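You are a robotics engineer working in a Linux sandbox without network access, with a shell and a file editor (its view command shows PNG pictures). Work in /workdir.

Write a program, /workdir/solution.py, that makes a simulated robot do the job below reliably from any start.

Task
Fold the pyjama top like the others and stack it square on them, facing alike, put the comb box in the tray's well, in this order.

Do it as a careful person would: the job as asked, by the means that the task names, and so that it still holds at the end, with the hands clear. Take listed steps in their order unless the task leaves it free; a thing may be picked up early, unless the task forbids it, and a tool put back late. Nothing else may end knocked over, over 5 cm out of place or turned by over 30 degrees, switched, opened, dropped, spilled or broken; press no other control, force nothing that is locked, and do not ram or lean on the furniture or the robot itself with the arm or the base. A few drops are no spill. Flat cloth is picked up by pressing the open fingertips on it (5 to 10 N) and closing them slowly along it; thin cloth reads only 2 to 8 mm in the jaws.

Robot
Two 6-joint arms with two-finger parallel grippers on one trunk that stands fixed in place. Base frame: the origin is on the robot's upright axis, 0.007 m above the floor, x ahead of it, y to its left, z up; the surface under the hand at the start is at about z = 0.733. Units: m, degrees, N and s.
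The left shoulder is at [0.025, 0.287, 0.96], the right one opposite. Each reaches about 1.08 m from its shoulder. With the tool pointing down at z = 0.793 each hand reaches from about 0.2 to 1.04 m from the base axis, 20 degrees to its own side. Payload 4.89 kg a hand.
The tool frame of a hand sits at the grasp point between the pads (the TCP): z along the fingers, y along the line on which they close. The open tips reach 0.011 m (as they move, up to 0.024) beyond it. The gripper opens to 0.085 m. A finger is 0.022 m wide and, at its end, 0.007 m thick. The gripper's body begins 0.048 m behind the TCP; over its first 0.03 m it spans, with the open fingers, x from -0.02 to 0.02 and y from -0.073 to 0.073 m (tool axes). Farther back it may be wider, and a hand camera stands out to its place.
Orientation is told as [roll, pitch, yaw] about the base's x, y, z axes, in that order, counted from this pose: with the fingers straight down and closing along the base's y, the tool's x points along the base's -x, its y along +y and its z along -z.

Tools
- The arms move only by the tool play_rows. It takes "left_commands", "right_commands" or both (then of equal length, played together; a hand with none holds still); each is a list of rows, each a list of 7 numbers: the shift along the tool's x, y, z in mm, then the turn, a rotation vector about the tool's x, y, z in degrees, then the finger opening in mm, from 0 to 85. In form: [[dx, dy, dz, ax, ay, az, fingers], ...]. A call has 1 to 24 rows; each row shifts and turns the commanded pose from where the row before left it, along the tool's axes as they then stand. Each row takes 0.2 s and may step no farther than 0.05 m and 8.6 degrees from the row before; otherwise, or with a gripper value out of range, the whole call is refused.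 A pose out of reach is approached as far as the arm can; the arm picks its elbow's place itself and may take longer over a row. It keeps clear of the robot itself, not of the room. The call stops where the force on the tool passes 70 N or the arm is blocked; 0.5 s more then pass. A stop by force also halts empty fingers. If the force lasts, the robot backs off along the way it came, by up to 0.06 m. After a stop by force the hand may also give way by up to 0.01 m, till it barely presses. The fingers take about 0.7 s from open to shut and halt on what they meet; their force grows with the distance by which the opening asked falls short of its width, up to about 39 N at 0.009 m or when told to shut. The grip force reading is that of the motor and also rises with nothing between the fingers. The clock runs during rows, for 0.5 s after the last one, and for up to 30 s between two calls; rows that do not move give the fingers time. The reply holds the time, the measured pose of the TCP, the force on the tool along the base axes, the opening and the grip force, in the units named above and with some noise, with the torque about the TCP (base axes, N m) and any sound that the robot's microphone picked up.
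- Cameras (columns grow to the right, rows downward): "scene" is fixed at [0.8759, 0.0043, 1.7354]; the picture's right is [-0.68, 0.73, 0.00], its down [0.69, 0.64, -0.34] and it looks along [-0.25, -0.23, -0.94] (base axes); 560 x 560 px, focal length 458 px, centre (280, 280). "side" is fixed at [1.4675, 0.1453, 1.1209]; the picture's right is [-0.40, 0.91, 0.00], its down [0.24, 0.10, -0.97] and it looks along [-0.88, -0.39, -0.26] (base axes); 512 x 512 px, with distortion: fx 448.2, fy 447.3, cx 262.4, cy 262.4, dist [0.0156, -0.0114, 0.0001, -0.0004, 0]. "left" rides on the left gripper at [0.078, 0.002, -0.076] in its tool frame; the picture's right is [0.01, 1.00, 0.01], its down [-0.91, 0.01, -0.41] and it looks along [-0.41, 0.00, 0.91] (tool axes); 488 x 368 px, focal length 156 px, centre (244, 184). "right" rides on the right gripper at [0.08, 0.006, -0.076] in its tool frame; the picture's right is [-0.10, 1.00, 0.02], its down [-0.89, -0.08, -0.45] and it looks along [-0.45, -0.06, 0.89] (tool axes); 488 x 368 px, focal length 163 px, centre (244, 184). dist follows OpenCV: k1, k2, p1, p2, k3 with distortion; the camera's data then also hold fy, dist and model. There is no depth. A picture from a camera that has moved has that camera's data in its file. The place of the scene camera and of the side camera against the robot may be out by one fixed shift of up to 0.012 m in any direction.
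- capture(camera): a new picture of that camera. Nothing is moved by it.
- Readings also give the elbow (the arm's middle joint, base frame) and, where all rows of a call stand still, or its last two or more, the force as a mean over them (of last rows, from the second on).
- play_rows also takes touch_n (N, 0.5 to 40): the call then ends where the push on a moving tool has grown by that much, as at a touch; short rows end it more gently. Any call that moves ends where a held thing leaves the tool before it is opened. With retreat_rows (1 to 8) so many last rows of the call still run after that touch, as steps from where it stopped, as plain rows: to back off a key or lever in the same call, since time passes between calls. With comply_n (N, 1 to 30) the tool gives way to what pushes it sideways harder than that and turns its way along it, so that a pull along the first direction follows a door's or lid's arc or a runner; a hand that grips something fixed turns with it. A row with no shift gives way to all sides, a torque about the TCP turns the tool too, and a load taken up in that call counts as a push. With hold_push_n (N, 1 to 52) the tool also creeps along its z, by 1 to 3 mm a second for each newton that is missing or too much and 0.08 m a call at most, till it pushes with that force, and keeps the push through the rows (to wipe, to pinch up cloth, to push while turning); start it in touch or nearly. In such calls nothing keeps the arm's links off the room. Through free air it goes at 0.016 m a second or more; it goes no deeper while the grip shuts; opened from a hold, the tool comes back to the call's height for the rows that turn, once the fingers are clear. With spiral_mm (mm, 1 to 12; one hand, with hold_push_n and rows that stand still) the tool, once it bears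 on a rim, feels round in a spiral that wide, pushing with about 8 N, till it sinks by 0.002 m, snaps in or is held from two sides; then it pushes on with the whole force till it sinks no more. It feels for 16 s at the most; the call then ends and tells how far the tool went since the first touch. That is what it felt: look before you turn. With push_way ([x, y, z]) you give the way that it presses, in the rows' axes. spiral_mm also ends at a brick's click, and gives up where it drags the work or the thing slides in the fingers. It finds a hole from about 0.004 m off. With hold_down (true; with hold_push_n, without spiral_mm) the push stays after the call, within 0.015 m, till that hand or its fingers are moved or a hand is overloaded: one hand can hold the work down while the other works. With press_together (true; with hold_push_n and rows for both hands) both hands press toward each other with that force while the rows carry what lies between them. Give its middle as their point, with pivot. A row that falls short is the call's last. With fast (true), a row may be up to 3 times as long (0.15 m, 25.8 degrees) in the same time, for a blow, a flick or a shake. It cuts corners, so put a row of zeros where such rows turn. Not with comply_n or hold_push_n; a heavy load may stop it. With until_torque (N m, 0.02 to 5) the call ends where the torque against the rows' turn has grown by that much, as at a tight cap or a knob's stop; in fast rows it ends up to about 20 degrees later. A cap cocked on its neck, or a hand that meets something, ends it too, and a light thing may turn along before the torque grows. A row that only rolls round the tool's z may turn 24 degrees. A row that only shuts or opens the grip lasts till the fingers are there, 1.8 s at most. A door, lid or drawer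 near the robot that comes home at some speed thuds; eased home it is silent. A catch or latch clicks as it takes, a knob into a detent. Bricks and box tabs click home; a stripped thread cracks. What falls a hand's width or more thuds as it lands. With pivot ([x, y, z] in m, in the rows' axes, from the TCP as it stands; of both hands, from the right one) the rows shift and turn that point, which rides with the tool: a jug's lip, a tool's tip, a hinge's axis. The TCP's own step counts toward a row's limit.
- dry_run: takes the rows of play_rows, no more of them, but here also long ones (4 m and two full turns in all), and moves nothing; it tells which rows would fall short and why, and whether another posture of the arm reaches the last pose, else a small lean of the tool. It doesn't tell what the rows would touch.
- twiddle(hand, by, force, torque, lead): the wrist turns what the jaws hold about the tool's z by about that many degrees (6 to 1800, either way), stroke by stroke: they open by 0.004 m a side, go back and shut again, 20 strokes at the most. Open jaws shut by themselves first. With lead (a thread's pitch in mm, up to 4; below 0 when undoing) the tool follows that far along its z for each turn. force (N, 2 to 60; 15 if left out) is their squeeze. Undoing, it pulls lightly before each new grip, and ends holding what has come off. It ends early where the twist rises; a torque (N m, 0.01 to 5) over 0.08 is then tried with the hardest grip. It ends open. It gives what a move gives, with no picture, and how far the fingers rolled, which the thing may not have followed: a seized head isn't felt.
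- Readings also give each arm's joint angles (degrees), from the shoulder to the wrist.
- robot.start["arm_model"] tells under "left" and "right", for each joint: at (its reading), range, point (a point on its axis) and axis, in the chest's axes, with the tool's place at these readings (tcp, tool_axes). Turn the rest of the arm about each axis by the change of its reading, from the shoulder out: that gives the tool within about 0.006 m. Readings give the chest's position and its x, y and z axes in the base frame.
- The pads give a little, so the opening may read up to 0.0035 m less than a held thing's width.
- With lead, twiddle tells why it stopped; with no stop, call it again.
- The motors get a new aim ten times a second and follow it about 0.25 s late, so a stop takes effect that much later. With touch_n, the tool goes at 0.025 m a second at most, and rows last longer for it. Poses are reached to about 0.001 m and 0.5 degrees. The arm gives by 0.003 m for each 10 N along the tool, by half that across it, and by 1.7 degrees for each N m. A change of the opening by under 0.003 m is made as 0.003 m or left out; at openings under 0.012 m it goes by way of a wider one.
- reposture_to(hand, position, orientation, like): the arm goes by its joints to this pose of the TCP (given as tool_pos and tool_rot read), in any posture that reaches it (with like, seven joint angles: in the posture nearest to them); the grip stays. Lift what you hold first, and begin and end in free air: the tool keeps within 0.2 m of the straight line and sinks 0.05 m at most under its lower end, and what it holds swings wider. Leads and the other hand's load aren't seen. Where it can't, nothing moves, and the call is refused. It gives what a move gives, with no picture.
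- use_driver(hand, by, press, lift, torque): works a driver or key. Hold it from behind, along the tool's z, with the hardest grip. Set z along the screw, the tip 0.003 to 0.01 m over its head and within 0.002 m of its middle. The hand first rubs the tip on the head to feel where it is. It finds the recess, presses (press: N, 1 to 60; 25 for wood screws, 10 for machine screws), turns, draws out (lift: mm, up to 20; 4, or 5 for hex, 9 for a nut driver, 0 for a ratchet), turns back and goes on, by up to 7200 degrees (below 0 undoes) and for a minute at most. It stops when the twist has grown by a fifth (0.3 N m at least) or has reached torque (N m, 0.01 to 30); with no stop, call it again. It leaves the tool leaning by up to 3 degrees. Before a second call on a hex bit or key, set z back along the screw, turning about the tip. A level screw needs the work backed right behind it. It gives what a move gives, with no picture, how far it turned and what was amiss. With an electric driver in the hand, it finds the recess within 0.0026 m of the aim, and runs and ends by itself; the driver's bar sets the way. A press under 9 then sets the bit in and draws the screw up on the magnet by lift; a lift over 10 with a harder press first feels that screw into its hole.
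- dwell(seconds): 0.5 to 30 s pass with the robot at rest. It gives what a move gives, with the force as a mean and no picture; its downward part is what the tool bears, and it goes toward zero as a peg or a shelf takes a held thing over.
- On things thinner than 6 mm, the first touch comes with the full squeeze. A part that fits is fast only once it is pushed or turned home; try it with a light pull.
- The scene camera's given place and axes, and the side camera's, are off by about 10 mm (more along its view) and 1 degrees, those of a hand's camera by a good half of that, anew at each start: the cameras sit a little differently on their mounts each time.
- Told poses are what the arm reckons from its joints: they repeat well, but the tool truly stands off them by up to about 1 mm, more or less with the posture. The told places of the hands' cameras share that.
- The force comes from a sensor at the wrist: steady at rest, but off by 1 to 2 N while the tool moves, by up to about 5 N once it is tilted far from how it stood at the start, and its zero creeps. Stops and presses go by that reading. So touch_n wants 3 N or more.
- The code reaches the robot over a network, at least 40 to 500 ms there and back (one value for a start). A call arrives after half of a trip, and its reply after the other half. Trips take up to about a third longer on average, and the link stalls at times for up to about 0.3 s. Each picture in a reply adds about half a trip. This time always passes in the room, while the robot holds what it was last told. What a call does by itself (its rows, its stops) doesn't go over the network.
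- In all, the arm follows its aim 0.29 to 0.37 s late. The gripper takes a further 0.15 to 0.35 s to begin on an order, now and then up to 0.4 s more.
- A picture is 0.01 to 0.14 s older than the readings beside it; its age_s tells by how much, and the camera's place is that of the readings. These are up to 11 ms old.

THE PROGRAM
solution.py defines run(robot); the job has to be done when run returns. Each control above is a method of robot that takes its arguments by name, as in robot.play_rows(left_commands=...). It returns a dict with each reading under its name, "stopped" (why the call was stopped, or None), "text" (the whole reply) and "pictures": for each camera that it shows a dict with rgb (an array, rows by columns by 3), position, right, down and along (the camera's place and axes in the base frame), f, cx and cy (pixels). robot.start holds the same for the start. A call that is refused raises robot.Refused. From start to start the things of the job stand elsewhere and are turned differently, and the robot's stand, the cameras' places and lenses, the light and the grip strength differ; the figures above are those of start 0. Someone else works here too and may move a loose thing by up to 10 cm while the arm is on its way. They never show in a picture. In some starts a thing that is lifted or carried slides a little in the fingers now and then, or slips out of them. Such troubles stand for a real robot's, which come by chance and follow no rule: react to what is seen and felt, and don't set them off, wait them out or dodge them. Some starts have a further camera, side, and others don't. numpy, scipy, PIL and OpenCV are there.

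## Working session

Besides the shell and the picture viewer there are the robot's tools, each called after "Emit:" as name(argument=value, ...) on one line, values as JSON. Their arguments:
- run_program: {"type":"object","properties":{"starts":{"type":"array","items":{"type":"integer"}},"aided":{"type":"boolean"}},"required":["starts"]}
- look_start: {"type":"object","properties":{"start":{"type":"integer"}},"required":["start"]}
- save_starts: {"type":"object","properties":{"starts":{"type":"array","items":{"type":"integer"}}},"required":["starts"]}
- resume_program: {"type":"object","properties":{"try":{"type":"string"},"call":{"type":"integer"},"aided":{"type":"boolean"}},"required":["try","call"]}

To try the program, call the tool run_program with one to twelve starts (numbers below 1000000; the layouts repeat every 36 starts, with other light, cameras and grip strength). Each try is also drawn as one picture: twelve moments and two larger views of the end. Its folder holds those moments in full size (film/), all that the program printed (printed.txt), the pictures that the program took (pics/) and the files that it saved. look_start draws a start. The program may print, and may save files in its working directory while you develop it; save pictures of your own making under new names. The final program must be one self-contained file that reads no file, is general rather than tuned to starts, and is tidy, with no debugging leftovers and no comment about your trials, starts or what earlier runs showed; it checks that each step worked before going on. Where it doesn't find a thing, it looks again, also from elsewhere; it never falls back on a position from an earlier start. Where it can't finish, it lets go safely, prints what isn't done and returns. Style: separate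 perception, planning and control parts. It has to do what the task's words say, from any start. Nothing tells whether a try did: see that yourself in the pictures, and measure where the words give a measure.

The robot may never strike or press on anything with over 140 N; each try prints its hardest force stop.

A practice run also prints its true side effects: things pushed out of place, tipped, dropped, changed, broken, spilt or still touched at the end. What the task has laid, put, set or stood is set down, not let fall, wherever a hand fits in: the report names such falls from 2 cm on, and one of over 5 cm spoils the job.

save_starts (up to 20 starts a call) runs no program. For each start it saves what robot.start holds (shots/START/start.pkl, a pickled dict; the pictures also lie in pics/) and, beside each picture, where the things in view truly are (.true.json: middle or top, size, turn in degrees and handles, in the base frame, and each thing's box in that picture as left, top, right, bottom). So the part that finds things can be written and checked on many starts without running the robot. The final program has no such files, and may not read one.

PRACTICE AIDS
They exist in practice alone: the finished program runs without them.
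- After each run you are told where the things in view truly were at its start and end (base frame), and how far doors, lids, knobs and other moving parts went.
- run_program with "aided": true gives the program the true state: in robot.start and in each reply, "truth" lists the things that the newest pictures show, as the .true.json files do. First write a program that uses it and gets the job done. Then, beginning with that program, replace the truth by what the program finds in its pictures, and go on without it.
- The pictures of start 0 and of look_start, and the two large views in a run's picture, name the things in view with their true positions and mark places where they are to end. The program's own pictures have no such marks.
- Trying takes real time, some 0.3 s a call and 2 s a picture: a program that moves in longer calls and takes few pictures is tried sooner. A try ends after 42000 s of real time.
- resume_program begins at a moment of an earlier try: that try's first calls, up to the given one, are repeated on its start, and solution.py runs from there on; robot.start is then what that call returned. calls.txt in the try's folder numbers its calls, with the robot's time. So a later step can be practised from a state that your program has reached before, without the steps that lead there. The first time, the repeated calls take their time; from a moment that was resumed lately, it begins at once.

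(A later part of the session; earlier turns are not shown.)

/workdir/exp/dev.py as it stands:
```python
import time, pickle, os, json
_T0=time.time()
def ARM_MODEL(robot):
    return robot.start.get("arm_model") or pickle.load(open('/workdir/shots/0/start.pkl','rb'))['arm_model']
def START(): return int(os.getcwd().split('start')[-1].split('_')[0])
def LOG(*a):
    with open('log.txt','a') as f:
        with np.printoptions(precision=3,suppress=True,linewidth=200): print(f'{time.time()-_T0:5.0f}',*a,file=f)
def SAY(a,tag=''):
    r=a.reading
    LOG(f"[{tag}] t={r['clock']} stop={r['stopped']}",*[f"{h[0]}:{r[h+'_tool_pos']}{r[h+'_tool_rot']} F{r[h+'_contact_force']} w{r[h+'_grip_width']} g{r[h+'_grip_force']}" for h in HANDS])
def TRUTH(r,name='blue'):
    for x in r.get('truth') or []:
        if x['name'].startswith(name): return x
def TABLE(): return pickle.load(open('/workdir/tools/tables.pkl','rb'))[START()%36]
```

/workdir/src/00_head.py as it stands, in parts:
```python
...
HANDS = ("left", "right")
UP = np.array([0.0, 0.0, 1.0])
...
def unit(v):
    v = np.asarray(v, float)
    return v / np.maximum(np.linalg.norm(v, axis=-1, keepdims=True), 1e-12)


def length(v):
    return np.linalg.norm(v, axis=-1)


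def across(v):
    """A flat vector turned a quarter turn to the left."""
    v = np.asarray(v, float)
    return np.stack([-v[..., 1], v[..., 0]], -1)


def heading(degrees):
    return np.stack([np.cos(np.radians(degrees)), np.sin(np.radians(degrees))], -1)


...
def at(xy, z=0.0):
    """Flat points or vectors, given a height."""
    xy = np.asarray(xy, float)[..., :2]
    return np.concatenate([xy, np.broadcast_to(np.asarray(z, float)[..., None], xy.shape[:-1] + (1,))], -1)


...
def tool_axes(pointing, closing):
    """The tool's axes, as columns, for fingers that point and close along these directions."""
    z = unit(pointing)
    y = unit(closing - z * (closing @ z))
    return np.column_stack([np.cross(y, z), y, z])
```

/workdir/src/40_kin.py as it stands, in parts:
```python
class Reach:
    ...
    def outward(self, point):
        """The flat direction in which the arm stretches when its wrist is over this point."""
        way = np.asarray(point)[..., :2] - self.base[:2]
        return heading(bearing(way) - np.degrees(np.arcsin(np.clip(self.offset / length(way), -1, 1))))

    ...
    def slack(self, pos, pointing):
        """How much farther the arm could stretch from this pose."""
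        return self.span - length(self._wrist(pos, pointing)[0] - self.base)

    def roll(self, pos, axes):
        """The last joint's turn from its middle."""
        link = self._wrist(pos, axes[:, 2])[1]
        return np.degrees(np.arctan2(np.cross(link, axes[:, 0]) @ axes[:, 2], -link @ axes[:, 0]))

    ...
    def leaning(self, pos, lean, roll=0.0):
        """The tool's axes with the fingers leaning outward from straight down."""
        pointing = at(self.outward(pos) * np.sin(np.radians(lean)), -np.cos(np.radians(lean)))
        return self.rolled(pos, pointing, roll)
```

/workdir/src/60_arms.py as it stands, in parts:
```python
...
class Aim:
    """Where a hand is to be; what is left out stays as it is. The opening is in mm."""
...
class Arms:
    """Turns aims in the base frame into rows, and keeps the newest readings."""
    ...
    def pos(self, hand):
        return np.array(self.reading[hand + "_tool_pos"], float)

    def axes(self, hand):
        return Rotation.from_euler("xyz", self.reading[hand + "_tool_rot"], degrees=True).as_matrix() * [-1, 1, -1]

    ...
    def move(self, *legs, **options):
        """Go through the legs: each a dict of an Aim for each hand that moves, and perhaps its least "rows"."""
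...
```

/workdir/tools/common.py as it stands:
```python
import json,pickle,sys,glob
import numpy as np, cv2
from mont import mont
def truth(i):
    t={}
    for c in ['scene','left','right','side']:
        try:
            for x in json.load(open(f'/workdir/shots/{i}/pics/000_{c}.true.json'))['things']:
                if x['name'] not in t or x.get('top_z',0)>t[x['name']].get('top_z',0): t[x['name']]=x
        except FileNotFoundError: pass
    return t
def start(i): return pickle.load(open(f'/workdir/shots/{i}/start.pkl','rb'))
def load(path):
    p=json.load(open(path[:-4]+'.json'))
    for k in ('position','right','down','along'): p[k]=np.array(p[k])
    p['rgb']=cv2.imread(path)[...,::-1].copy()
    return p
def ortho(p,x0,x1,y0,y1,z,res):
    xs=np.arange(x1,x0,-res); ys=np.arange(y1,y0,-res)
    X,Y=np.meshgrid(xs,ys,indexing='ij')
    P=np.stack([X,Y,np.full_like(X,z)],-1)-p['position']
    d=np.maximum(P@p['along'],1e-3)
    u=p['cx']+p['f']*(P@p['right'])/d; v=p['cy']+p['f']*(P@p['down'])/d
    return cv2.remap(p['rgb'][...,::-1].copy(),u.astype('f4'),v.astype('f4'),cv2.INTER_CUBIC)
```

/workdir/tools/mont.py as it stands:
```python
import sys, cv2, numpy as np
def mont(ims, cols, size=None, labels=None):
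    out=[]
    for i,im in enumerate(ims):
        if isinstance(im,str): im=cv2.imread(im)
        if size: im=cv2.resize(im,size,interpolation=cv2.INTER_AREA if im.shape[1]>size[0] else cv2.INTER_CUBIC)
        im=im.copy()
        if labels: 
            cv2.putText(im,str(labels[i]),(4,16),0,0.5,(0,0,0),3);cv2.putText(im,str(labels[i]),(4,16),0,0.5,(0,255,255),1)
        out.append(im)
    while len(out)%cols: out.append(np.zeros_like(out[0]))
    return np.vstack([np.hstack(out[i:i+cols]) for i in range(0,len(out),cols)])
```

View /workdir/view/a.png

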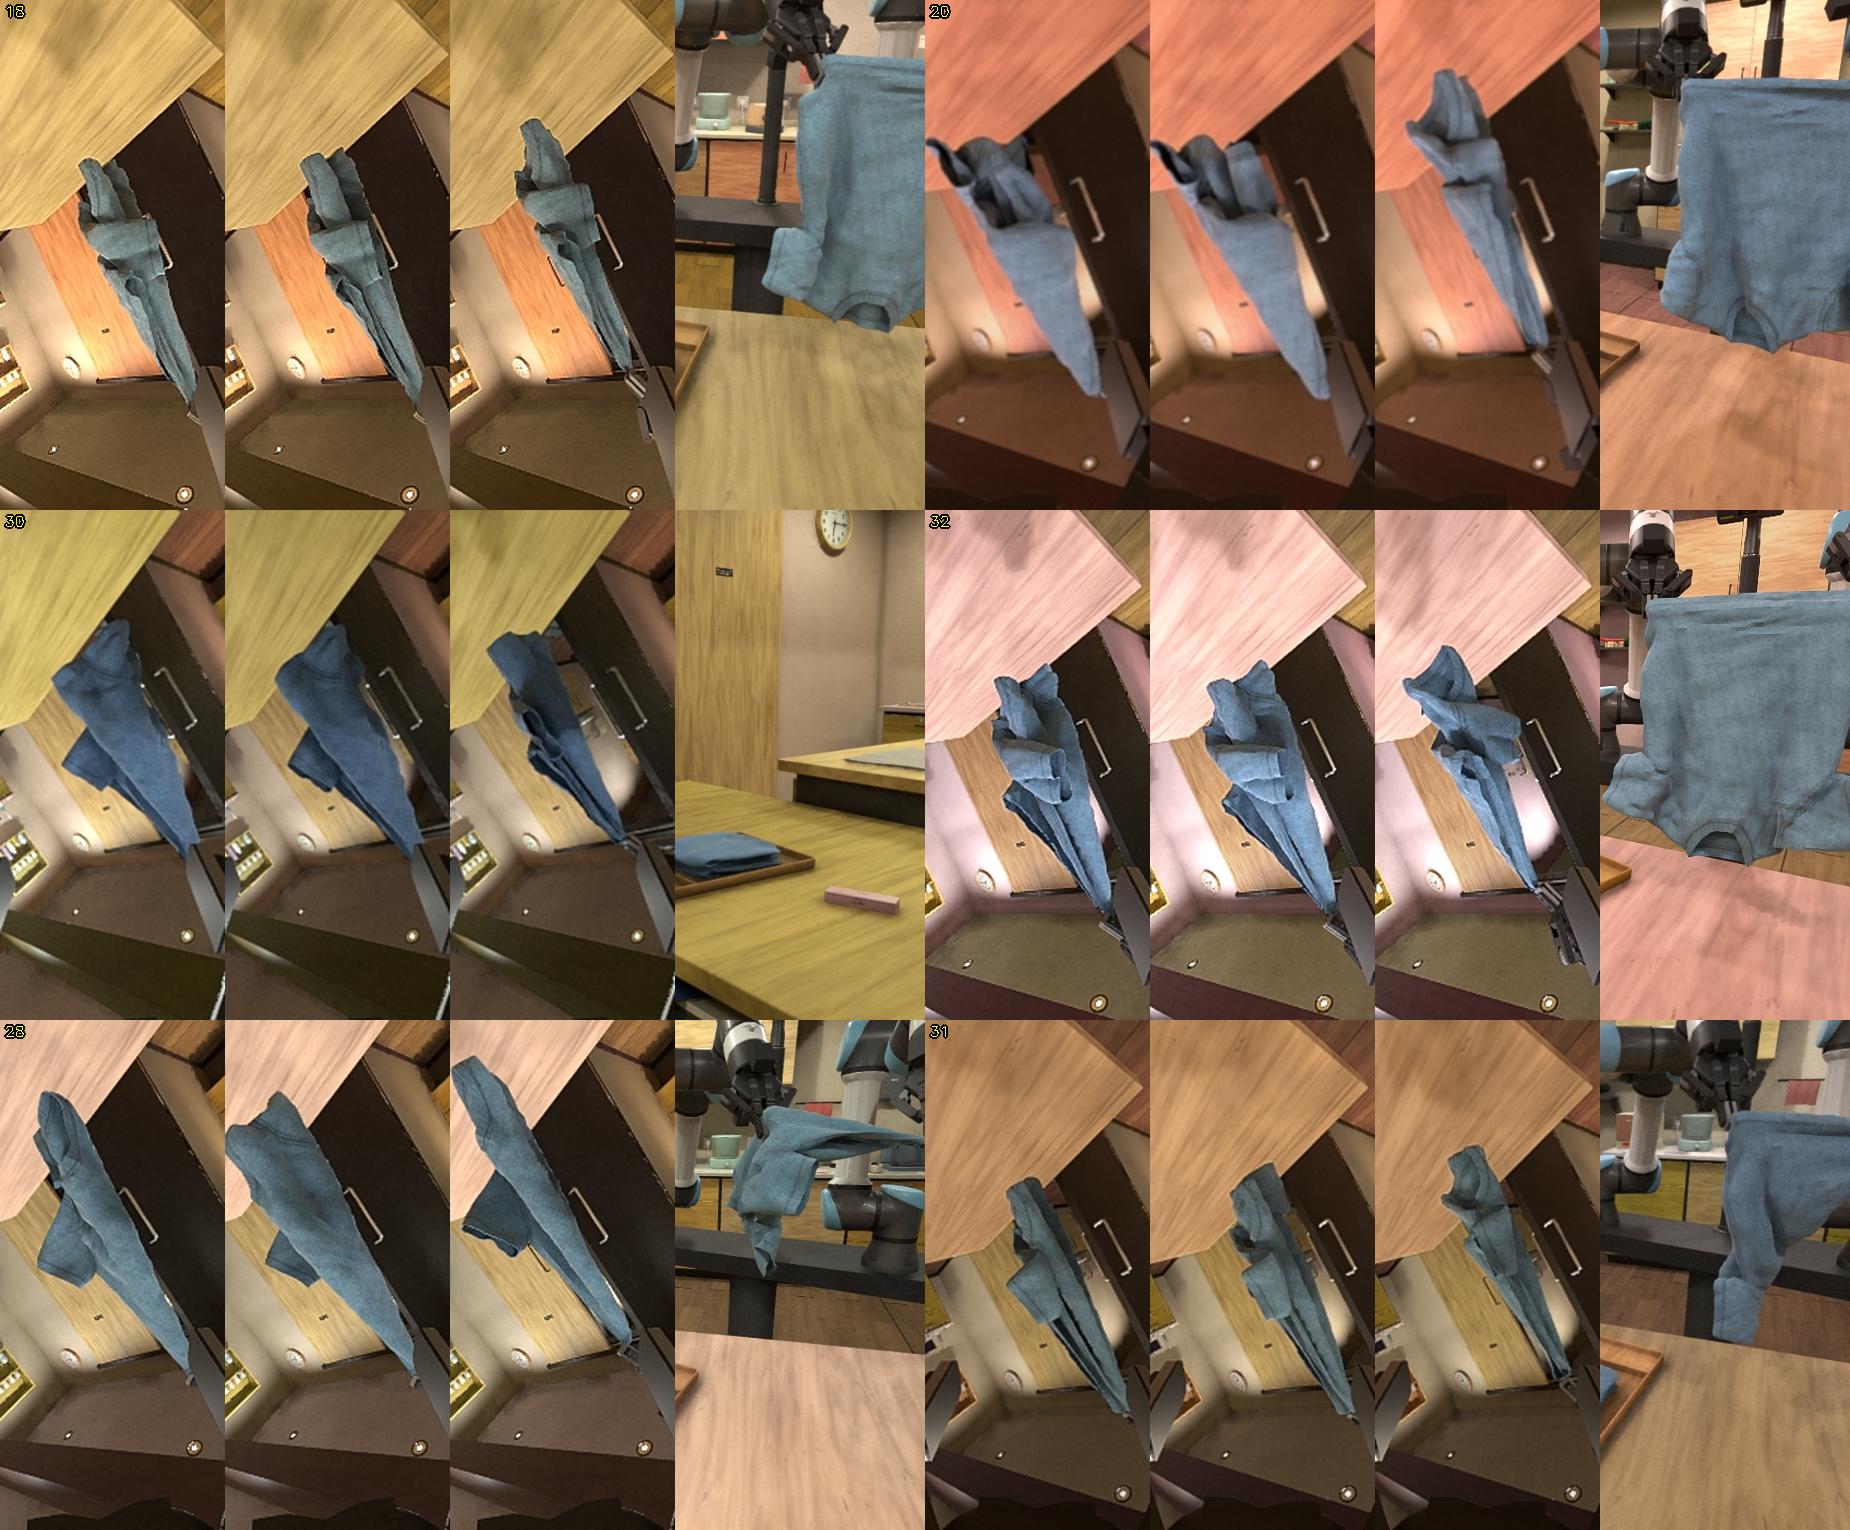

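```bash
cd /workdir && cat > exp/e4.py <<'E'
def run(robot):
    a=Arms(robot); T=TABLE(); z0=T['z']; L,Rr=a.reach['left'],a.reach['right']
    n=heading(np.degrees(T['ang'])); e=across(n)
    tp=lambda d,l: n*(T['front']+d)+e*l
    LOG(list(robot.start))
    rl=L.roll(a.pos('left'),a.axes('left'))
    def both(d,z,l1,l2):
        pl,pr=at(tp(d,.325),z),at(tp(d,.05),z)
        A={'left':Aim(pl,L.leaning(pl,l1,rl)),'right':Aim(pr,Rr.leaning(pr,l2,0))}
        LOG([a.reach[h].slack(A[h].pos,A[h].axes[:,2]) for h in HANDS]); return A
    a.move(both(.36,z0+.42,45,70)); SAY(a)
    a.move(both(.30,z0+.30,45,60),both(.15,z0+.10,35,45),both(.01,z0+.035,30,35)); SAY(a)
    robot.capture(camera='side')
    a.move({h:Aim(a.pos(h)+UP*.005,opening=40) for h in HANDS}|{'rows':3},{h:Aim(a.pos(h)+at(-n*.04,.08)) for h in HANDS}); SAY(a)
    p=at(tp(.24,.19),z0+.2); pr=at(tp(0,-.25),1.0)
    a.move({'left':Aim(p,L.leaning(p,-20,0),85),'right':Aim(pr,Rr.leaning(pr,0,0),85)}); SAY(a)
    LOG(TRUTH(robot.capture(camera='left'))); robot.capture(camera='side')
    p=at(tp(-.1,.45),z0+.3)
    a.move({'left':Aim(p,L.leaning(p,0,0),85)}); SAY(a)
    robot.capture(camera='scene')
E
cat src/00_head.py exp/dev.py src/40_kin.py src/60_arms.py exp/e4.py > solution.py
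```

```text
(no output)
```

Emit:
resume_program(try="005_start32", call=20, aided=true)

```text
start 32: the program ran to its end; ended at 51 s after 9 calls; force stops 0; side effects: none; picture: runs/006_start32/film.png
truly, at the start (base frame, m): blue pyjama top middle [0.783, 0.217, 0.775], its own corners (two of the hem, then the upper outer ends) [[0.875, 0.26, 0.745], [0.784, 0.253, 0.743], [0.707, 0.282, 0.746], [0.827, 0.126, 0.743]], the middle of its top edge [0.693, 0.167, 0.752], 23% lying open; comb box middle [0.949, -0.282, 0.751], turned -96.0 degrees; tray's well top [0.743, -0.034, 0.747], turned -101.0 degrees; bamboo tray middle [0.879, -0.061, 0.752], turned -101.0 degrees; folded pyjama top middle [0.913, -0.065, 0.776]
truly, at the end (base frame, m): blue pyjama top middle [0.756, 0.258, 0.748], its own corners (two of the hem, then the upper outer ends) [[0.549, 0.391, 0.746], [0.57, 0.117, 0.753], [0.874, 0.06, 0.753], [0.843, 0.47, 0.752]], the middle of its top edge [0.93, 0.264, 0.745], 94% lying open; comb box middle [0.949, -0.282, 0.751], turned -96.0 degrees; tray's well top [0.743, -0.034, 0.747], turned -101.0 degrees; bamboo tray middle [0.879, -0.061, 0.752], turned -101.0 degrees; folded pyjama top middle [0.913, -0.065, 0.776]; folded pyjama top middle [0.916, -0.069, 0.756]
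```

```bash
cd /workdir/tools; d=$(ls -d ../runs/006*); cat $d/log.txt | cut -c1-420; python3 - <<'E'
from common import *
d=glob.glob('../runs/006*')[0]
l=load(sorted(glob.glob(d+'/pics/*left.png'))[-1]); s=load(sorted(glob.glob(d+'/pics/*scene.png'))[-1])
ims=[ortho(p,.5,1.04,0,.54,.745,.0006)[:900,:900] for p in (l,s)]
cv2.imwrite('../view/a.png',np.hstack(ims))
E
```

```text
  153 ['stopped', 'text', 'clock', 'left_tool_pos', 'left_tool_rot', 'left_contact_force', 'left_ft_torque', 'left_grip_width', 'left_grip_force', 'left_joint angles', 'left_elbow', 'right_tool_pos', 'right_tool_rot', 'right_contact_force', 'right_ft_torque', 'right_grip_width', 'right_grip_force', 'right_joint angles', 'right_elbow', 'chest position', 'chest axes', 'taken', 'truth', 'pictures', 'arm_model']
  153 [np.float64(0.15739974056661854), np.float64(0.026936711772454602)]
  161 [] t=35.5 stop=None l:[0.8984, 0.4214, 1.1634][17.1, 42.3, -146.3] F[0.5, -4.3, -1.5] w0.002 g40.1 r:[0.9268, 0.1473, 1.1634][0.5, -69.9, 25.5] F[2.5, 1.9, -1.5] w0.002 g13.9
  161 [np.float64(0.26055810982585015), np.float64(0.09232521020563711)]
  161 [np.float64(0.4211984426198733), np.float64(0.21348484180113592)]
  161 [np.float64(0.5502197114056051), np.float64(0.30497305738214187)]
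  176 [] t=38.9 stop=None l:[0.5519, 0.3844, 0.7759][10.3, 28.5, -147.6] F[1.1, -3.1, 0.0] w0.002 g39.5 r:[0.5815, 0.1112, 0.7741][-0.2, -35.2, 35.0] F[2.0, 1.7, -0.1] w0.002 g14.4
  187 [] t=42.0 stop=None l:[0.5124, 0.3805, 0.8553][10.3, 28.5, -147.7] F[0.5, -1.0, -0.1] w0.04 g0.1 r:[0.5433, 0.1067, 0.854][-0.1, -35.0, 35.0] F[1.8, -0.6, -1.1] w0.0403 g0.0
  191 [] t=47.6 stop=None l:[0.7939, 0.2741, 0.9412][0.2, 20.0, -0.5] F[0.1, 0.1, -0.5] w0.0828 g0.1 r:[0.6009, -0.1876, 1.0012][-0.1, -0.4, 10.2] F[0.3, 0.1, -0.2] w0.0832 g0.0
  191 {'name': 'blue pyjama top', 'centre': [0.756, 0.258, 0.748], 'corners': [[0.549, 0.391, 0.746], [0.573, 0.107, 0.749], [0.869, 0.052, 0.747], [0.837, 0.479, 0.75]], 'top_z': 0.778, 'own_corners': [[0.549, 0.391, 0.746], [0.57, 0.117, 0.753], [0.874, 0.06, 0.753], [0.843, 0.47, 0.752]], 'lies_open': 0.94, 'neck': [0.93, 0.264, 0.745]}
  194 [] t=51.1 stop=None l:[0.4291, 0.4989, 1.0425][-0.1, -0.2, 32.5] F[0.1, -0.3, -0.1] w0.0828 g0.0 r:[0.6009, -0.1874, 1.001][-0.1, -0.4, 10.2] F[0.2, 0.0, -0.1] w0.0832 g0.0
```

View /workdir/view/a.png

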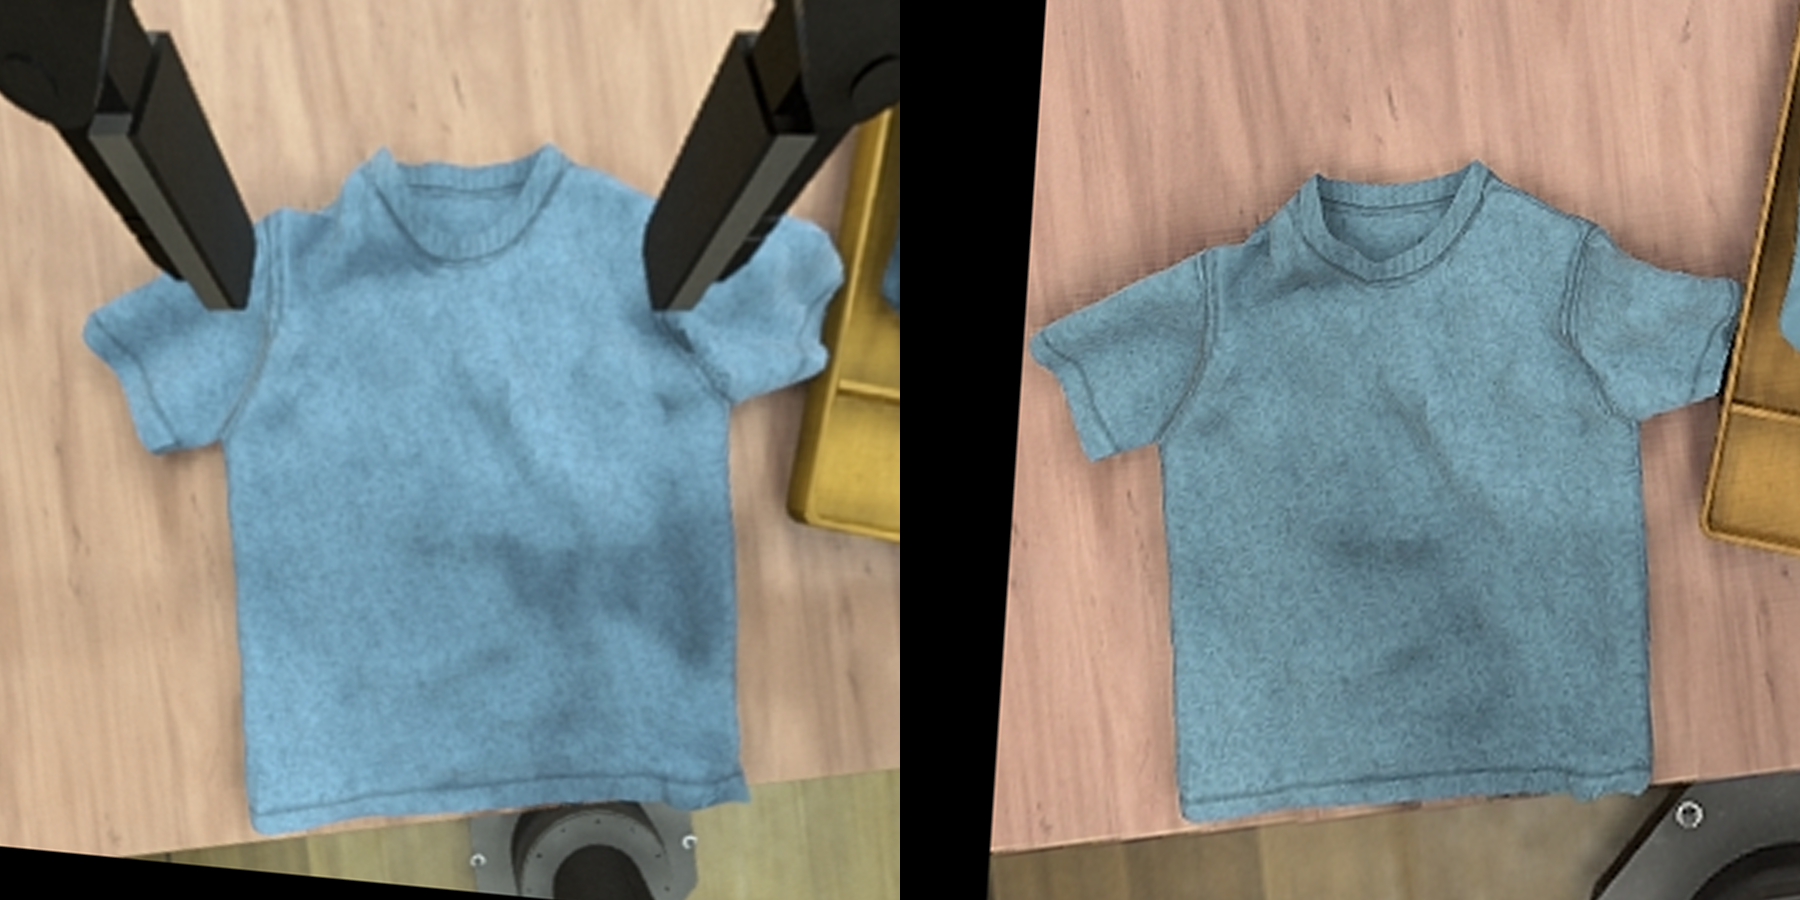

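```bash
cd /workdir
cat runs/006_start32/calls.txt | tail -3; cat > exp/h.py <<'E'
TIP=0.024
def tip_aim(point,R,opening=None):
    low=R[:,2]*TIP-R[:,0]*0.011*np.clip(R[2,0]*5,-1,1)
    return Aim(np.array(point)-low,R,opening)
def pinch_axes(a,h,pts,closing,margin=0.015):
    """least lean about the closing axis that reaches all pts"""
    r=a.reach[h]; c=at(unit(closing)); side=at(across(unit(closing)))
    for lean in sorted(range(-55,56,5),key=abs):
        z=-UP*np.cos(np.radians(lean))+side*np.sin(np.radians(lean))
        R=min((tool_axes(z,s*c) for s in(1,-1)),key=lambda R:abs(r.roll(pts[0],R)))
        if all(r.slack(tip_aim(p,R).pos,z)>margin for p in pts): LOG(h,'lean',lean); return R
    raise Exception('unreachable')
def pinch(a,G,z0,opening=30,force=7,lift=0.005):
    a.move({h:tip_aim(at(p,z0+.07),R,opening) for h,(p,R) in G.items()},{h:tip_aim(at(p,z0+lift),R) for h,(p,R) in G.items()}|{'rows':3}); SAY(a,'down')
    for h,(p,R) in G.items():
        a.move({h:Aim(opening=0),'rows':5},{h:Aim(),'rows':1},hold_push_n=force,push_way=(R.T@-UP).round(3).tolist()); SAY(a,'shut')
def arc(p,q,z0,z1,k=0.8,n=10):
    d=length(q-p)
    return [at(p+(q-p)*(1-np.cos(t))/2,z0+(z1-z0)*t/np.pi+k*d/2*np.sin(t)) for t in np.linspace(0,np.pi,n+1)[1:]]
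def release(a,hs,opening=25):
    a.move({h:Aim(a.pos(h)+UP*.006,opening=opening) for h in hs}|{'rows':3},{h:Aim(a.pos(h)+UP*.012) for h in hs}|{'rows':2},{h:Aim(a.pos(h)+UP*.08) for h in hs}|{'rows':3}); SAY(a,'released')
def look(a,c,z0,h='left',height=.22,park=None):
    r=a.reach[h]; o=r.outward(c); p=at(c+o*.09,z0+height)
    a.move({h:Aim(p,r.leaning(p,-10,0),85)}|(park or {}),fast=True); SAY(a,'look')
    t=TRUTH(a.robot.capture(camera=h)); LOG(t); a.robot.capture(camera='side'); return t
E
cat > exp/e5.py <<'E'
def run(robot):
    a=Arms(robot); T=TABLE(); z0=T['z']
    t=TRUTH(robot.start); oc=np.array(t['own_corners'])[:,:2]
    o=(oc[0]+oc[1])/2; u=unit(np.array(t['neck'][:2])-o); l=across(u)
    S=lambda x,y:o+l*x+u*y
    park={'right':Aim(a.pos('right'),a.axes('right'))}
    def fold(moves):
        paths={h:arc(p,q,z0,z0+.018) for h,(p,q,c) in moves.items()}
        G={h:(p,pinch_axes(a,h,[at(p,z0)]+paths[h],c)) for h,(p,q,c) in moves.items()}
        pinch(a,G,z0)
        a.move(*[{h:tip_aim(paths[h][i],G[h][1]) for h in G} for i in range(10)]); SAY(a,'over')
        robot.capture(camera='side')
        release(a,list(G))
        return look(a,S(0,.19),z0,park=park)
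    t=fold({'left':(S(.178,.232),S(-.022,.232),l*.9-u*.4)})
    fold({'left':(S(-.185,.27),S(.03,.27),-l*.95-u*.2),'right':(S(-.132,.035),S(-.024,.035),l)})
E
cat src/00_head.py exp/dev.py src/40_kin.py src/60_arms.py exp/h.py exp/e5.py > solution.py
```

```text
27 48.1 s capture
28 51.1 s play_rows
29 51.2 s capture
```

Emit:
resume_program(try="006_start32", call=29, aided=true)

```text
start 32: the program ran to its end; ended at 93 s after 17 calls; force stops 0; side effects: none; picture: runs/007_start32/film.png
truly, at the start (base frame, m): blue pyjama top middle [0.783, 0.217, 0.775], its own corners (two of the hem, then the upper outer ends) [[0.875, 0.26, 0.745], [0.784, 0.253, 0.743], [0.707, 0.282, 0.746], [0.827, 0.126, 0.743]], the middle of its top edge [0.693, 0.167, 0.752], 23% lying open; comb box middle [0.949, -0.282, 0.751], turned -96.0 degrees; tray's well top [0.743, -0.034, 0.747], turned -101.0 degrees; bamboo tray middle [0.879, -0.061, 0.752], turned -101.0 degrees; folded pyjama top middle [0.913, -0.065, 0.776]
truly, at the end (base frame, m): blue pyjama top middle [0.746, 0.239, 0.752], its own corners (two of the hem, then the upper outer ends) [[0.54, 0.276, 0.755], [0.572, 0.232, 0.766], [0.822, 0.068, 0.746], [0.77, 0.272, 0.775]], the middle of its top edge [0.924, 0.265, 0.744], 58% lying open; comb box middle [0.949, -0.282, 0.751], turned -96.0 degrees; tray's well top [0.743, -0.034, 0.747], turned -101.0 degrees; folded pyjama top middle [0.913, -0.065, 0.776]; bamboo tray middle [0.879, -0.061, 0.752], turned -101.0 degrees; folded pyjama top middle [0.916, -0.069, 0.756]
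```

```bash
cd /workdir/tools; d=$(ls -d ../runs/007*); cat $d/log.txt | cut -c1-230; cat > pics.py <<'E'
# usage: pics.py rundir-glob pattern [last n] [cols]
from common import *
fs=[]
for d in sorted(glob.glob('/workdir/runs/'+sys.argv[1])):
    f=[x for x in sorted(glob.glob(d+'/pics/*.png')) if any(k in x.split('/')[-1] for k in sys.argv[2].split(',')) and '/000_' not in x]
    fs+=f[-int(sys.argv[3]):]
ims=[]
for f in fs:
    im=cv2.imread(f); s=460/max(im.shape); im=cv2.resize(im,None,fx=s,fy=s,interpolation=cv2.INTER_AREA)
    o=np.zeros((460,460,3),'u1'); o[:im.shape[0],:im.shape[1]]=im; ims.append(o)
cv2.imwrite('/workdir/view/a.png',mont(ims,int(sys.argv[4]),None,[f.split('start')[1].replace('/pics','') for f in fs]))
E
python3 pics.py '007*' left,side 6 3
```

```text
   46 left lean 0
   49 [down] t=54.5 stop=None l:[0.7864, 0.4385, 0.7702][-0.1, 0.2, 25.8] F[-0.5, -0.2, 0.1] w0.0304 g0.1 r:[0.6006, -0.1873, 1.0011][-0.1, -0.4, 10.2] F[0.3, -0.1, -0.1] w0.0832 g0.2
   88 [shut] t=62.1 stop=None l:[0.7869, 0.4384, 0.768][0.0, -0.1, 25.7] F[0.6, -1.3, 8.3] w0.0029 g39.7 r:[0.6004, -0.1875, 1.0012][-0.1, -0.4, 10.2] F[0.3, -0.1, 0.0] w0.0832 g0.2
  108 [over] t=64.9 stop=None l:[0.7909, 0.2379, 0.7805][0.0, 0.2, 25.3] F[0.0, 0.3, 0.3] w0.0029 g39.9 r:[0.6005, -0.1875, 1.0011][-0.1, -0.4, 10.2] F[0.2, -0.3, 0.0] w0.0832 g0.1
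  125 [released] t=67.5 stop=None l:[0.7911, 0.2386, 0.861][0.0, 0.2, 25.3] F[0.1, 0.0, -0.4] w0.0248 g0.2 r:[0.6006, -0.1873, 1.0011][-0.1, -0.4, 10.2] F[0.6, 0.0, -0.2] w0.0832 g0.1
  130 [look] t=69.3 stop=None l:[0.8396, 0.2554, 0.9613][0.2, 10.2, -2.0] F[-0.4, -0.5, -0.4] w0.0851 g0.0 r:[0.6007, -0.1875, 1.0011][-0.1, -0.4, 10.1] F[0.3, -0.3, 0.0] w0.0832 g0.0
  130 {'name': 'blue pyjama top', 'centre': [0.751, 0.229, 0.751], 'corners': [[0.548, 0.329, 0.754], [0.574, 0.108, 0.749], [0.869, 0.052, 0.747], [0.925, 0.314, 0.763]], 'top_z': 0.792, 'own_corners': [[0.544, 0.281, 0.753], [0.
  131 left lean 0
  131 right lean 0
  136 [down] t=72.9 stop=None l:[0.834, 0.0733, 0.7848][-1.0, -0.4, -10.2] F[-5.4, -3.3, 22.8] w0.032 g5.7 r:[0.5953, 0.123, 0.7713][0.0, 0.1, 1.7] F[0.5, -0.1, 0.2] w0.0304 g0.1
  200 [shut] t=80.7 stop=None l:[0.8353, 0.0764, 0.7689][0.0, 0.0, -10.2] F[0.0, 0.8, 6.4] w0.0 g32.1 r:[0.5958, 0.123, 0.7713][0.0, 0.1, 1.7] F[0.5, -0.2, 0.1] w0.0304 g0.1
  238 [shut] t=84.0 stop=None l:[0.8353, 0.0764, 0.7689][0.0, 0.0, -10.2] F[-0.1, 0.8, 5.9] w0.0 g32.3 r:[0.5966, 0.1236, 0.7682][0.3, 0.2, 1.8] F[0.8, 1.4, 5.3] w0.0029 g40.1
  264 [over] t=87.0 stop=None l:[0.8289, 0.2909, 0.7797][0.0, -0.1, -10.7] F[-0.2, 0.0, -0.2] w0.0 g32.8 r:[0.595, 0.2305, 0.7805][-0.2, 0.1, 1.3] F[0.5, -0.2, 0.0] w0.0029 g39.7
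  285 [released] t=89.6 stop=None l:[0.8278, 0.2907, 0.8599][0.1, -0.1, -10.7] F[0.7, 0.1, -1.1] w0.0248 g0.0 r:[0.5949, 0.2302, 0.8596][-0.2, 0.1, 1.3] F[0.4, 0.4, -0.3] w0.0252 g0.1
  288 [look] t=92.0 stop=None l:[0.8398, 0.2563, 0.9617][-0.2, 9.9, -2.0] F[0.4, 0.6, -0.4] w0.0851 g0.1 r:[0.6023, -0.1859, 1.0022][-0.2, -0.2, 10.4] F[0.3, 0.3, -0.2] w0.0252 g0.2
  289 {'name': 'blue pyjama top', 'centre': [0.746, 0.239, 0.752], 'corners': [[0.542, 0.323, 0.755], [0.558, 0.186, 0.746], [0.845, 0.09, 0.757], [0.926, 0.316, 0.75]], 'top_z': 0.791, 'own_corners': [[0.54, 0.276, 0.755], [0.572
```

View /workdir/view/a.png

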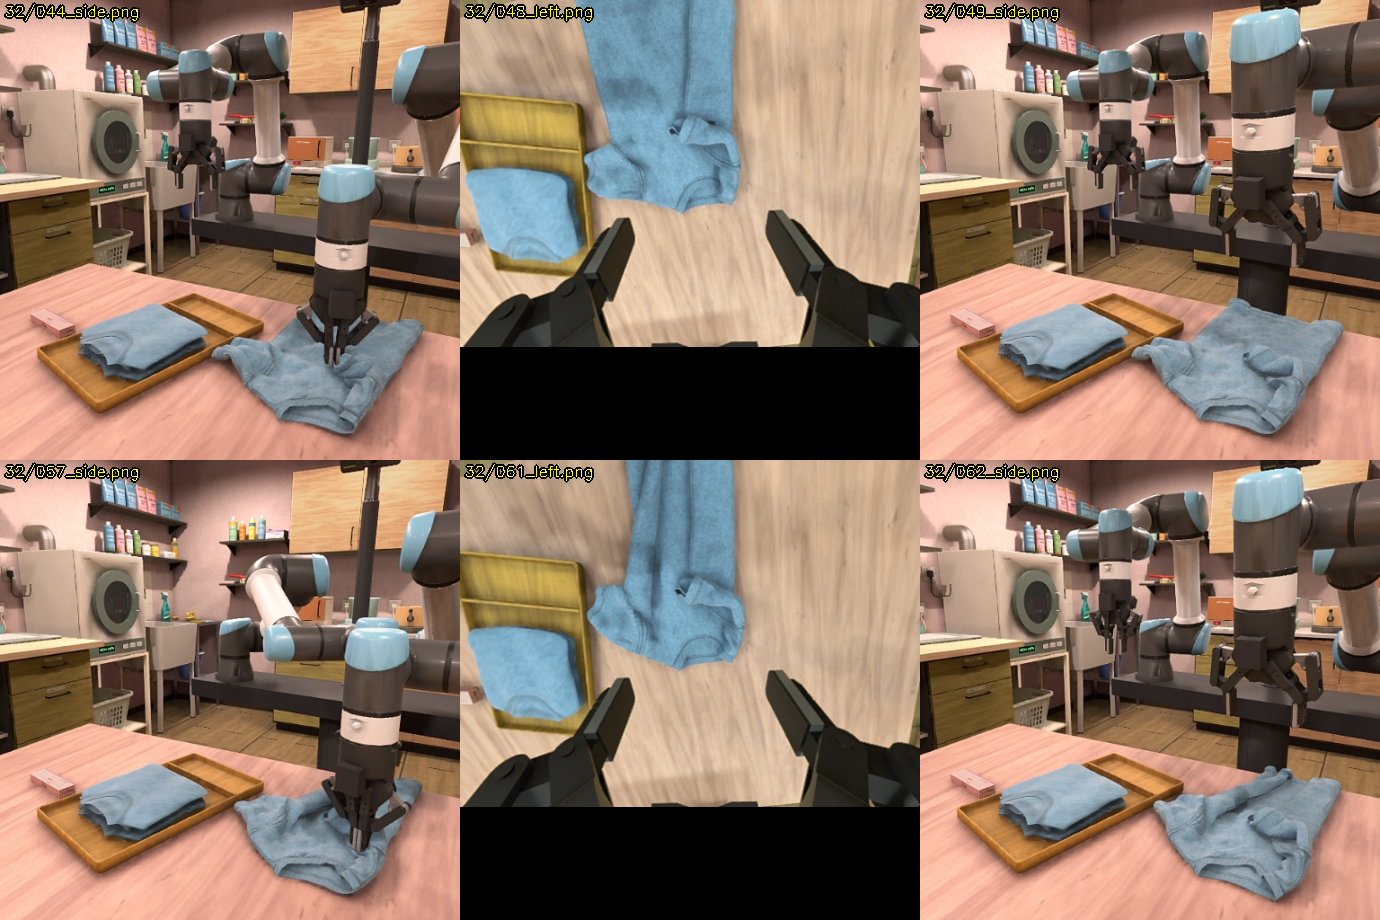

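```bash
cd /workdir && cat >> exp/h.py <<'E'
def qpinch(a,h,p,R,z0,opening=30,depth=0.001):
    a.move({h:tip_aim(at(p,z0+.07),R,opening)},{h:tip_aim(at(p,z0+.012),R)},{h:tip_aim(at(p,z0-depth),R),'rows':2}); SAY(a,'down')
    a.move({h:Aim(opening=0),'rows':4},{h:Aim(),'rows':1},hold_push_n=7,push_way=(R.T@-UP).round(3).tolist()); SAY(a,'shut')
def look(a,c,z0,h='left',height=.22,park=None):
    r=a.reach[h]; o=r.outward(c); p=at(c+o*.05,z0+height)
    a.move({h:Aim(p,r.leaning(p,-15,0),85)}|(park or {}),fast=True); SAY(a,'look')
    t=TRUTH(a.robot.capture(camera=h)); LOG(t); a.robot.capture(camera='side'); return t
E
cat > exp/e6.py <<'E'
def run(robot):
    a=Arms(robot); T=TABLE(); z0=T['z']
    t=TRUTH(robot.start); oc=np.array(t['own_corners'])[:,:2]
    o=(oc[0]+oc[1])/2; u=unit(np.array(t['neck'][:2])-o); l=across(u)
    S=lambda x,y:o+l*x+u*y
    def fold(p,q,c,k=.7,z1=.018,opening=30):
        h='left'; path=arc(p,q,z0,z0+z1,k); R=pinch_axes(a,h,[at(p,z0)]+path,c)
        qpinch(a,h,p,R,z0,opening)
        a.move(*[{h:tip_aim(x,R)} for x in path]); SAY(a,'over')
        robot.capture(camera='side')
        release(a,[h])
        return look(a,S(0,.19),z0)
    fold(S(.190,.255),S(-.035,.255),l*.92-u*.38)
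    fold(S(-.160,.25),S(.006,.25),l)
    fold(S(0,.368),S(0,.02),u,.8,.03)
E
cat src/00_head.py exp/dev.py src/40_kin.py src/60_arms.py exp/h.py exp/e6.py > solution.py
```

```text
(no output)
```

Emit:
resume_program(try="006_start32", call=29, aided=true)

```text
start 32: the program ran to its end; ended at 103 s after 24 calls; force stops 0; side effects: none; picture: runs/008_start32/film.png
truly, at the start (base frame, m): blue pyjama top middle [0.783, 0.217, 0.775], its own corners (two of the hem, then the upper outer ends) [[0.875, 0.26, 0.745], [0.784, 0.253, 0.743], [0.707, 0.282, 0.746], [0.827, 0.126, 0.743]], the middle of its top edge [0.693, 0.167, 0.752], 23% lying open; comb box middle [0.949, -0.282, 0.751], turned -96.0 degrees; tray's well top [0.743, -0.034, 0.747], turned -101.0 degrees; bamboo tray middle [0.879, -0.061, 0.752], turned -101.0 degrees; folded pyjama top middle [0.913, -0.065, 0.776]
truly, at the end (base frame, m): blue pyjama top middle [0.668, 0.249, 0.762], its own corners (two of the hem, then the upper outer ends) [[0.555, 0.278, 0.756], [0.628, 0.149, 0.753], [0.676, 0.222, 0.751], [0.68, 0.206, 0.765]], the middle of its top edge [0.576, 0.252, 0.756], 26% lying open; comb box middle [0.949, -0.282, 0.751], turned -96.0 degrees; tray's well top [0.743, -0.034, 0.747], turned -101.0 degrees; folded pyjama top middle [0.913, -0.065, 0.776]; bamboo tray middle [0.879, -0.061, 0.752], turned -101.0 degrees; folded pyjama top middle [0.916, -0.069, 0.756]
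```

```bash
cd /workdir/tools; d=$(ls -d ../runs/008*); egrep "down|shut|over" $d/log.txt | cut -c1-120; python3 pics.py '008*' left,side 9 3
```

```text
    7 [down] t=55.0 stop=None l:[0.8092, 0.4508, 0.7676][0.0, 0.0, 24.3] F[0.5, 0.3, 5.9] w0.0301 g0.8 r:[0.6004, -0.187
   63 [shut] t=62.4 stop=None l:[0.8093, 0.4508, 0.7682][-0.1, -0.2, 24.3] F[1.1, -1.1, 6.9] w0.0052 g7.4 r:[0.6005, -0.
   85 [over] t=65.2 stop=None l:[0.8146, 0.2255, 0.7804][0.1, 0.3, 23.8] F[-0.1, 0.3, 0.4] w0.0049 g6.1 r:[0.6005, -0.18
  110 [down] t=72.7 stop=None l:[0.8139, 0.0998, 0.7684][-0.3, -0.4, 1.1] F[-0.9, 0.8, 6.4] w0.0295 g1.2 r:[0.6005, -0.1
  185 [shut] t=80.1 stop=None l:[0.8141, 0.0999, 0.7688][-0.5, -0.2, 1.2] F[0.3, -0.8, 6.6] w0.0059 g4.3 r:[0.6005, -0.1
  210 [over] t=82.9 stop=None l:[0.808, 0.2675, 0.7818][0.5, 0.0, 1.7] F[-0.3, -0.5, 0.6] w0.004 g39.8 r:[0.6007, -0.187
  235 [down] t=91.4 stop=None l:[0.9282, 0.2654, 0.7668][0.1, 0.1, -88.3] F[-0.4, 0.9, 2.7] w0.0304 g0.3 r:[0.6006, -0.1
  251 [shut] t=94.2 stop=None l:[0.9285, 0.265, 0.7674][0.5, 0.2, -88.3] F[-1.9, 0.2, 6.6] w0.0016 g33.1 r:[0.6004, -0.1
  278 [over] t=98.2 stop=None l:[0.5788, 0.2554, 0.7944][-0.1, 0.1, -88.3] F[0.7, -0.1, 0.3] w0.0016 g33.1 r:[0.6005, -0
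```

View /workdir/view/a.png

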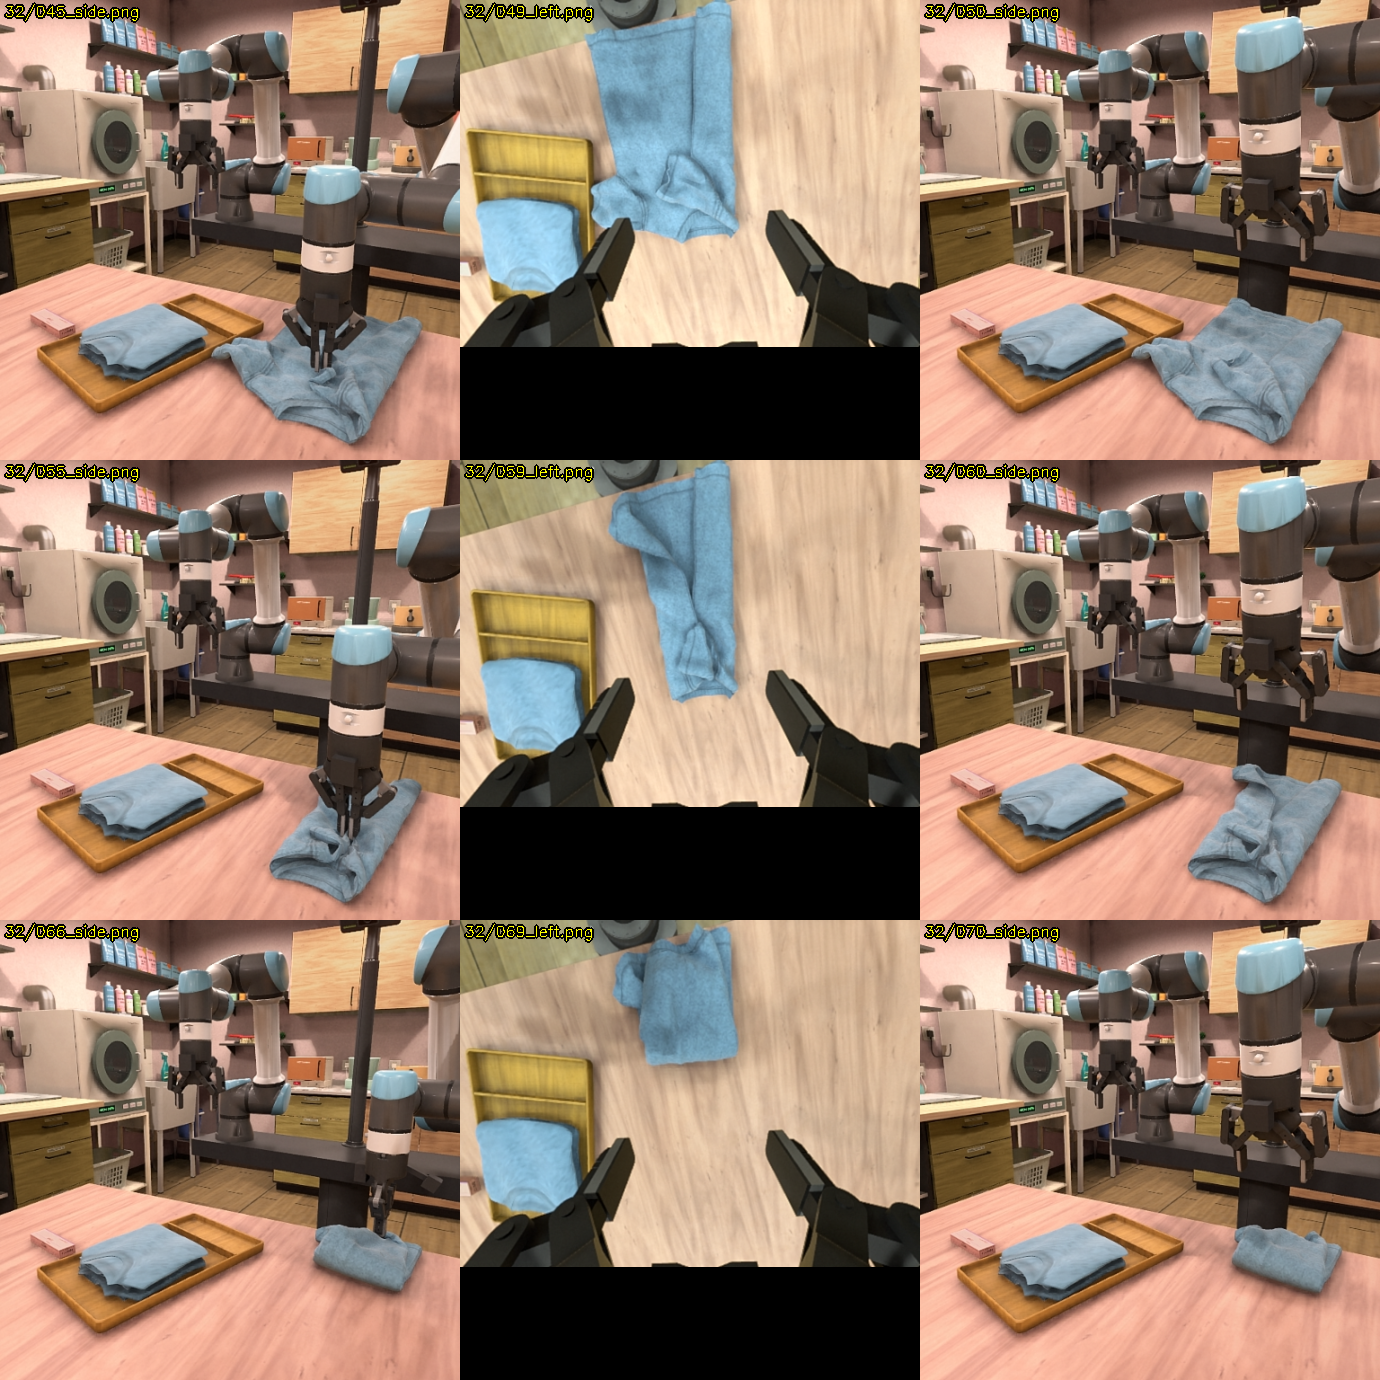

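```bash
cd /workdir && tail -1 runs/008_start32/calls.txt; tail -1 runs/008_start32/log.txt; cat > exp/e7.py <<'E'
def run(robot):
    a=Arms(robot); T=TABLE(); z0=T['z']; h='left'; r=a.reach[h]
    t=TRUTH(robot.start); c=np.array(t['corners'])[:,:2]; c=c[np.argsort(-c[:,0])[:2]]
    m=c.mean(0); u=across(unit(c[0]-c[1])); u*=np.sign(u[0]); LOG(m,u)
    p=m-u*.012
    R=pinch_axes(a,h,[at(p,z0)],u)
    a.move({h:tip_aim(at(p,z0+.07),R,55)},{h:tip_aim(at(p,z0+.02),R)},{h:tip_aim(at(p,z0+.004),R),'rows':2}); SAY(a,'down')
    robot.capture(camera='left')
    a.move({h:Aim(opening=0),'rows':5},{h:Aim(),'rows':1},hold_push_n=7); SAY(a,'shut')
    robot.capture(camera='left')
    a.move({h:tip_aim(at(p-u*.03,z0+.08),R),'rows':3},{h:tip_aim(at(p-u*.13,z0+.2),R),'rows':4},{h:tip_aim(at(p-u*.1,z0+.28),R),'rows':3}); SAY(a,'up')
    robot.capture(camera='side')
    v=heading(-11); N=np.array([.815,-.047]); zp=z0+.04
    s=-np.sign(R[:2,1]@u)
    def P(d,z,lean):
        z_=at(v*np.sin(np.radians(lean)),-np.cos(np.radians(lean)))
        A=tip_aim(at(N+v*d,zp+z),tool_axes(z_,s*at(v))); LOG('slack',r.slack(A.pos,z_)); return A
    a.move({h:P(.2,.21,35)}); SAY(a,'over')
    robot.capture(camera='side')
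    a.move({h:P(.19,.17,35),'rows':2},{h:P(.13,.135,40),'rows':3}); robot.capture(camera='side')
    a.move({h:P(.06,.075,45),'rows':3},{h:P(.02,.012,55),'rows':4}); SAY(a,'laid')
    robot.capture(camera='side')
    q=a.pos(h); z_=a.axes(h)[:,2]
    a.move({h:Aim(q-z_*.006,opening=22),'rows':3},{h:Aim(q-z_*.012),'rows':2},{h:Aim(q-z_*.09),'rows':4}); SAY(a,'released')
    look(a,N+v*.02,z0+.02)
E
cat src/00_head.py exp/dev.py src/40_kin.py src/60_arms.py exp/h.py exp/e7.py > solution.py
```

```text
53 102.9 s capture
  300 {'name': 'blue pyjama top', 'centre': [0.668, 0.249, 0.762], 'corners': [[0.555, 0.326, 0.755], [0.581, 0.17, 0.764], [0.739, 0.182, 0.769], [0.742, 0.328, 0.764]], 'top_z': 0.805, 'own_corners': [[0.555, 0.278, 0.756], [0.628, 0.149, 0.753], [0.676, 0.222, 0.751], [0.68, 0.206, 0.765]], 'lies_open': 0.26, 'neck': [0.576, 0.252, 0.756]}
```

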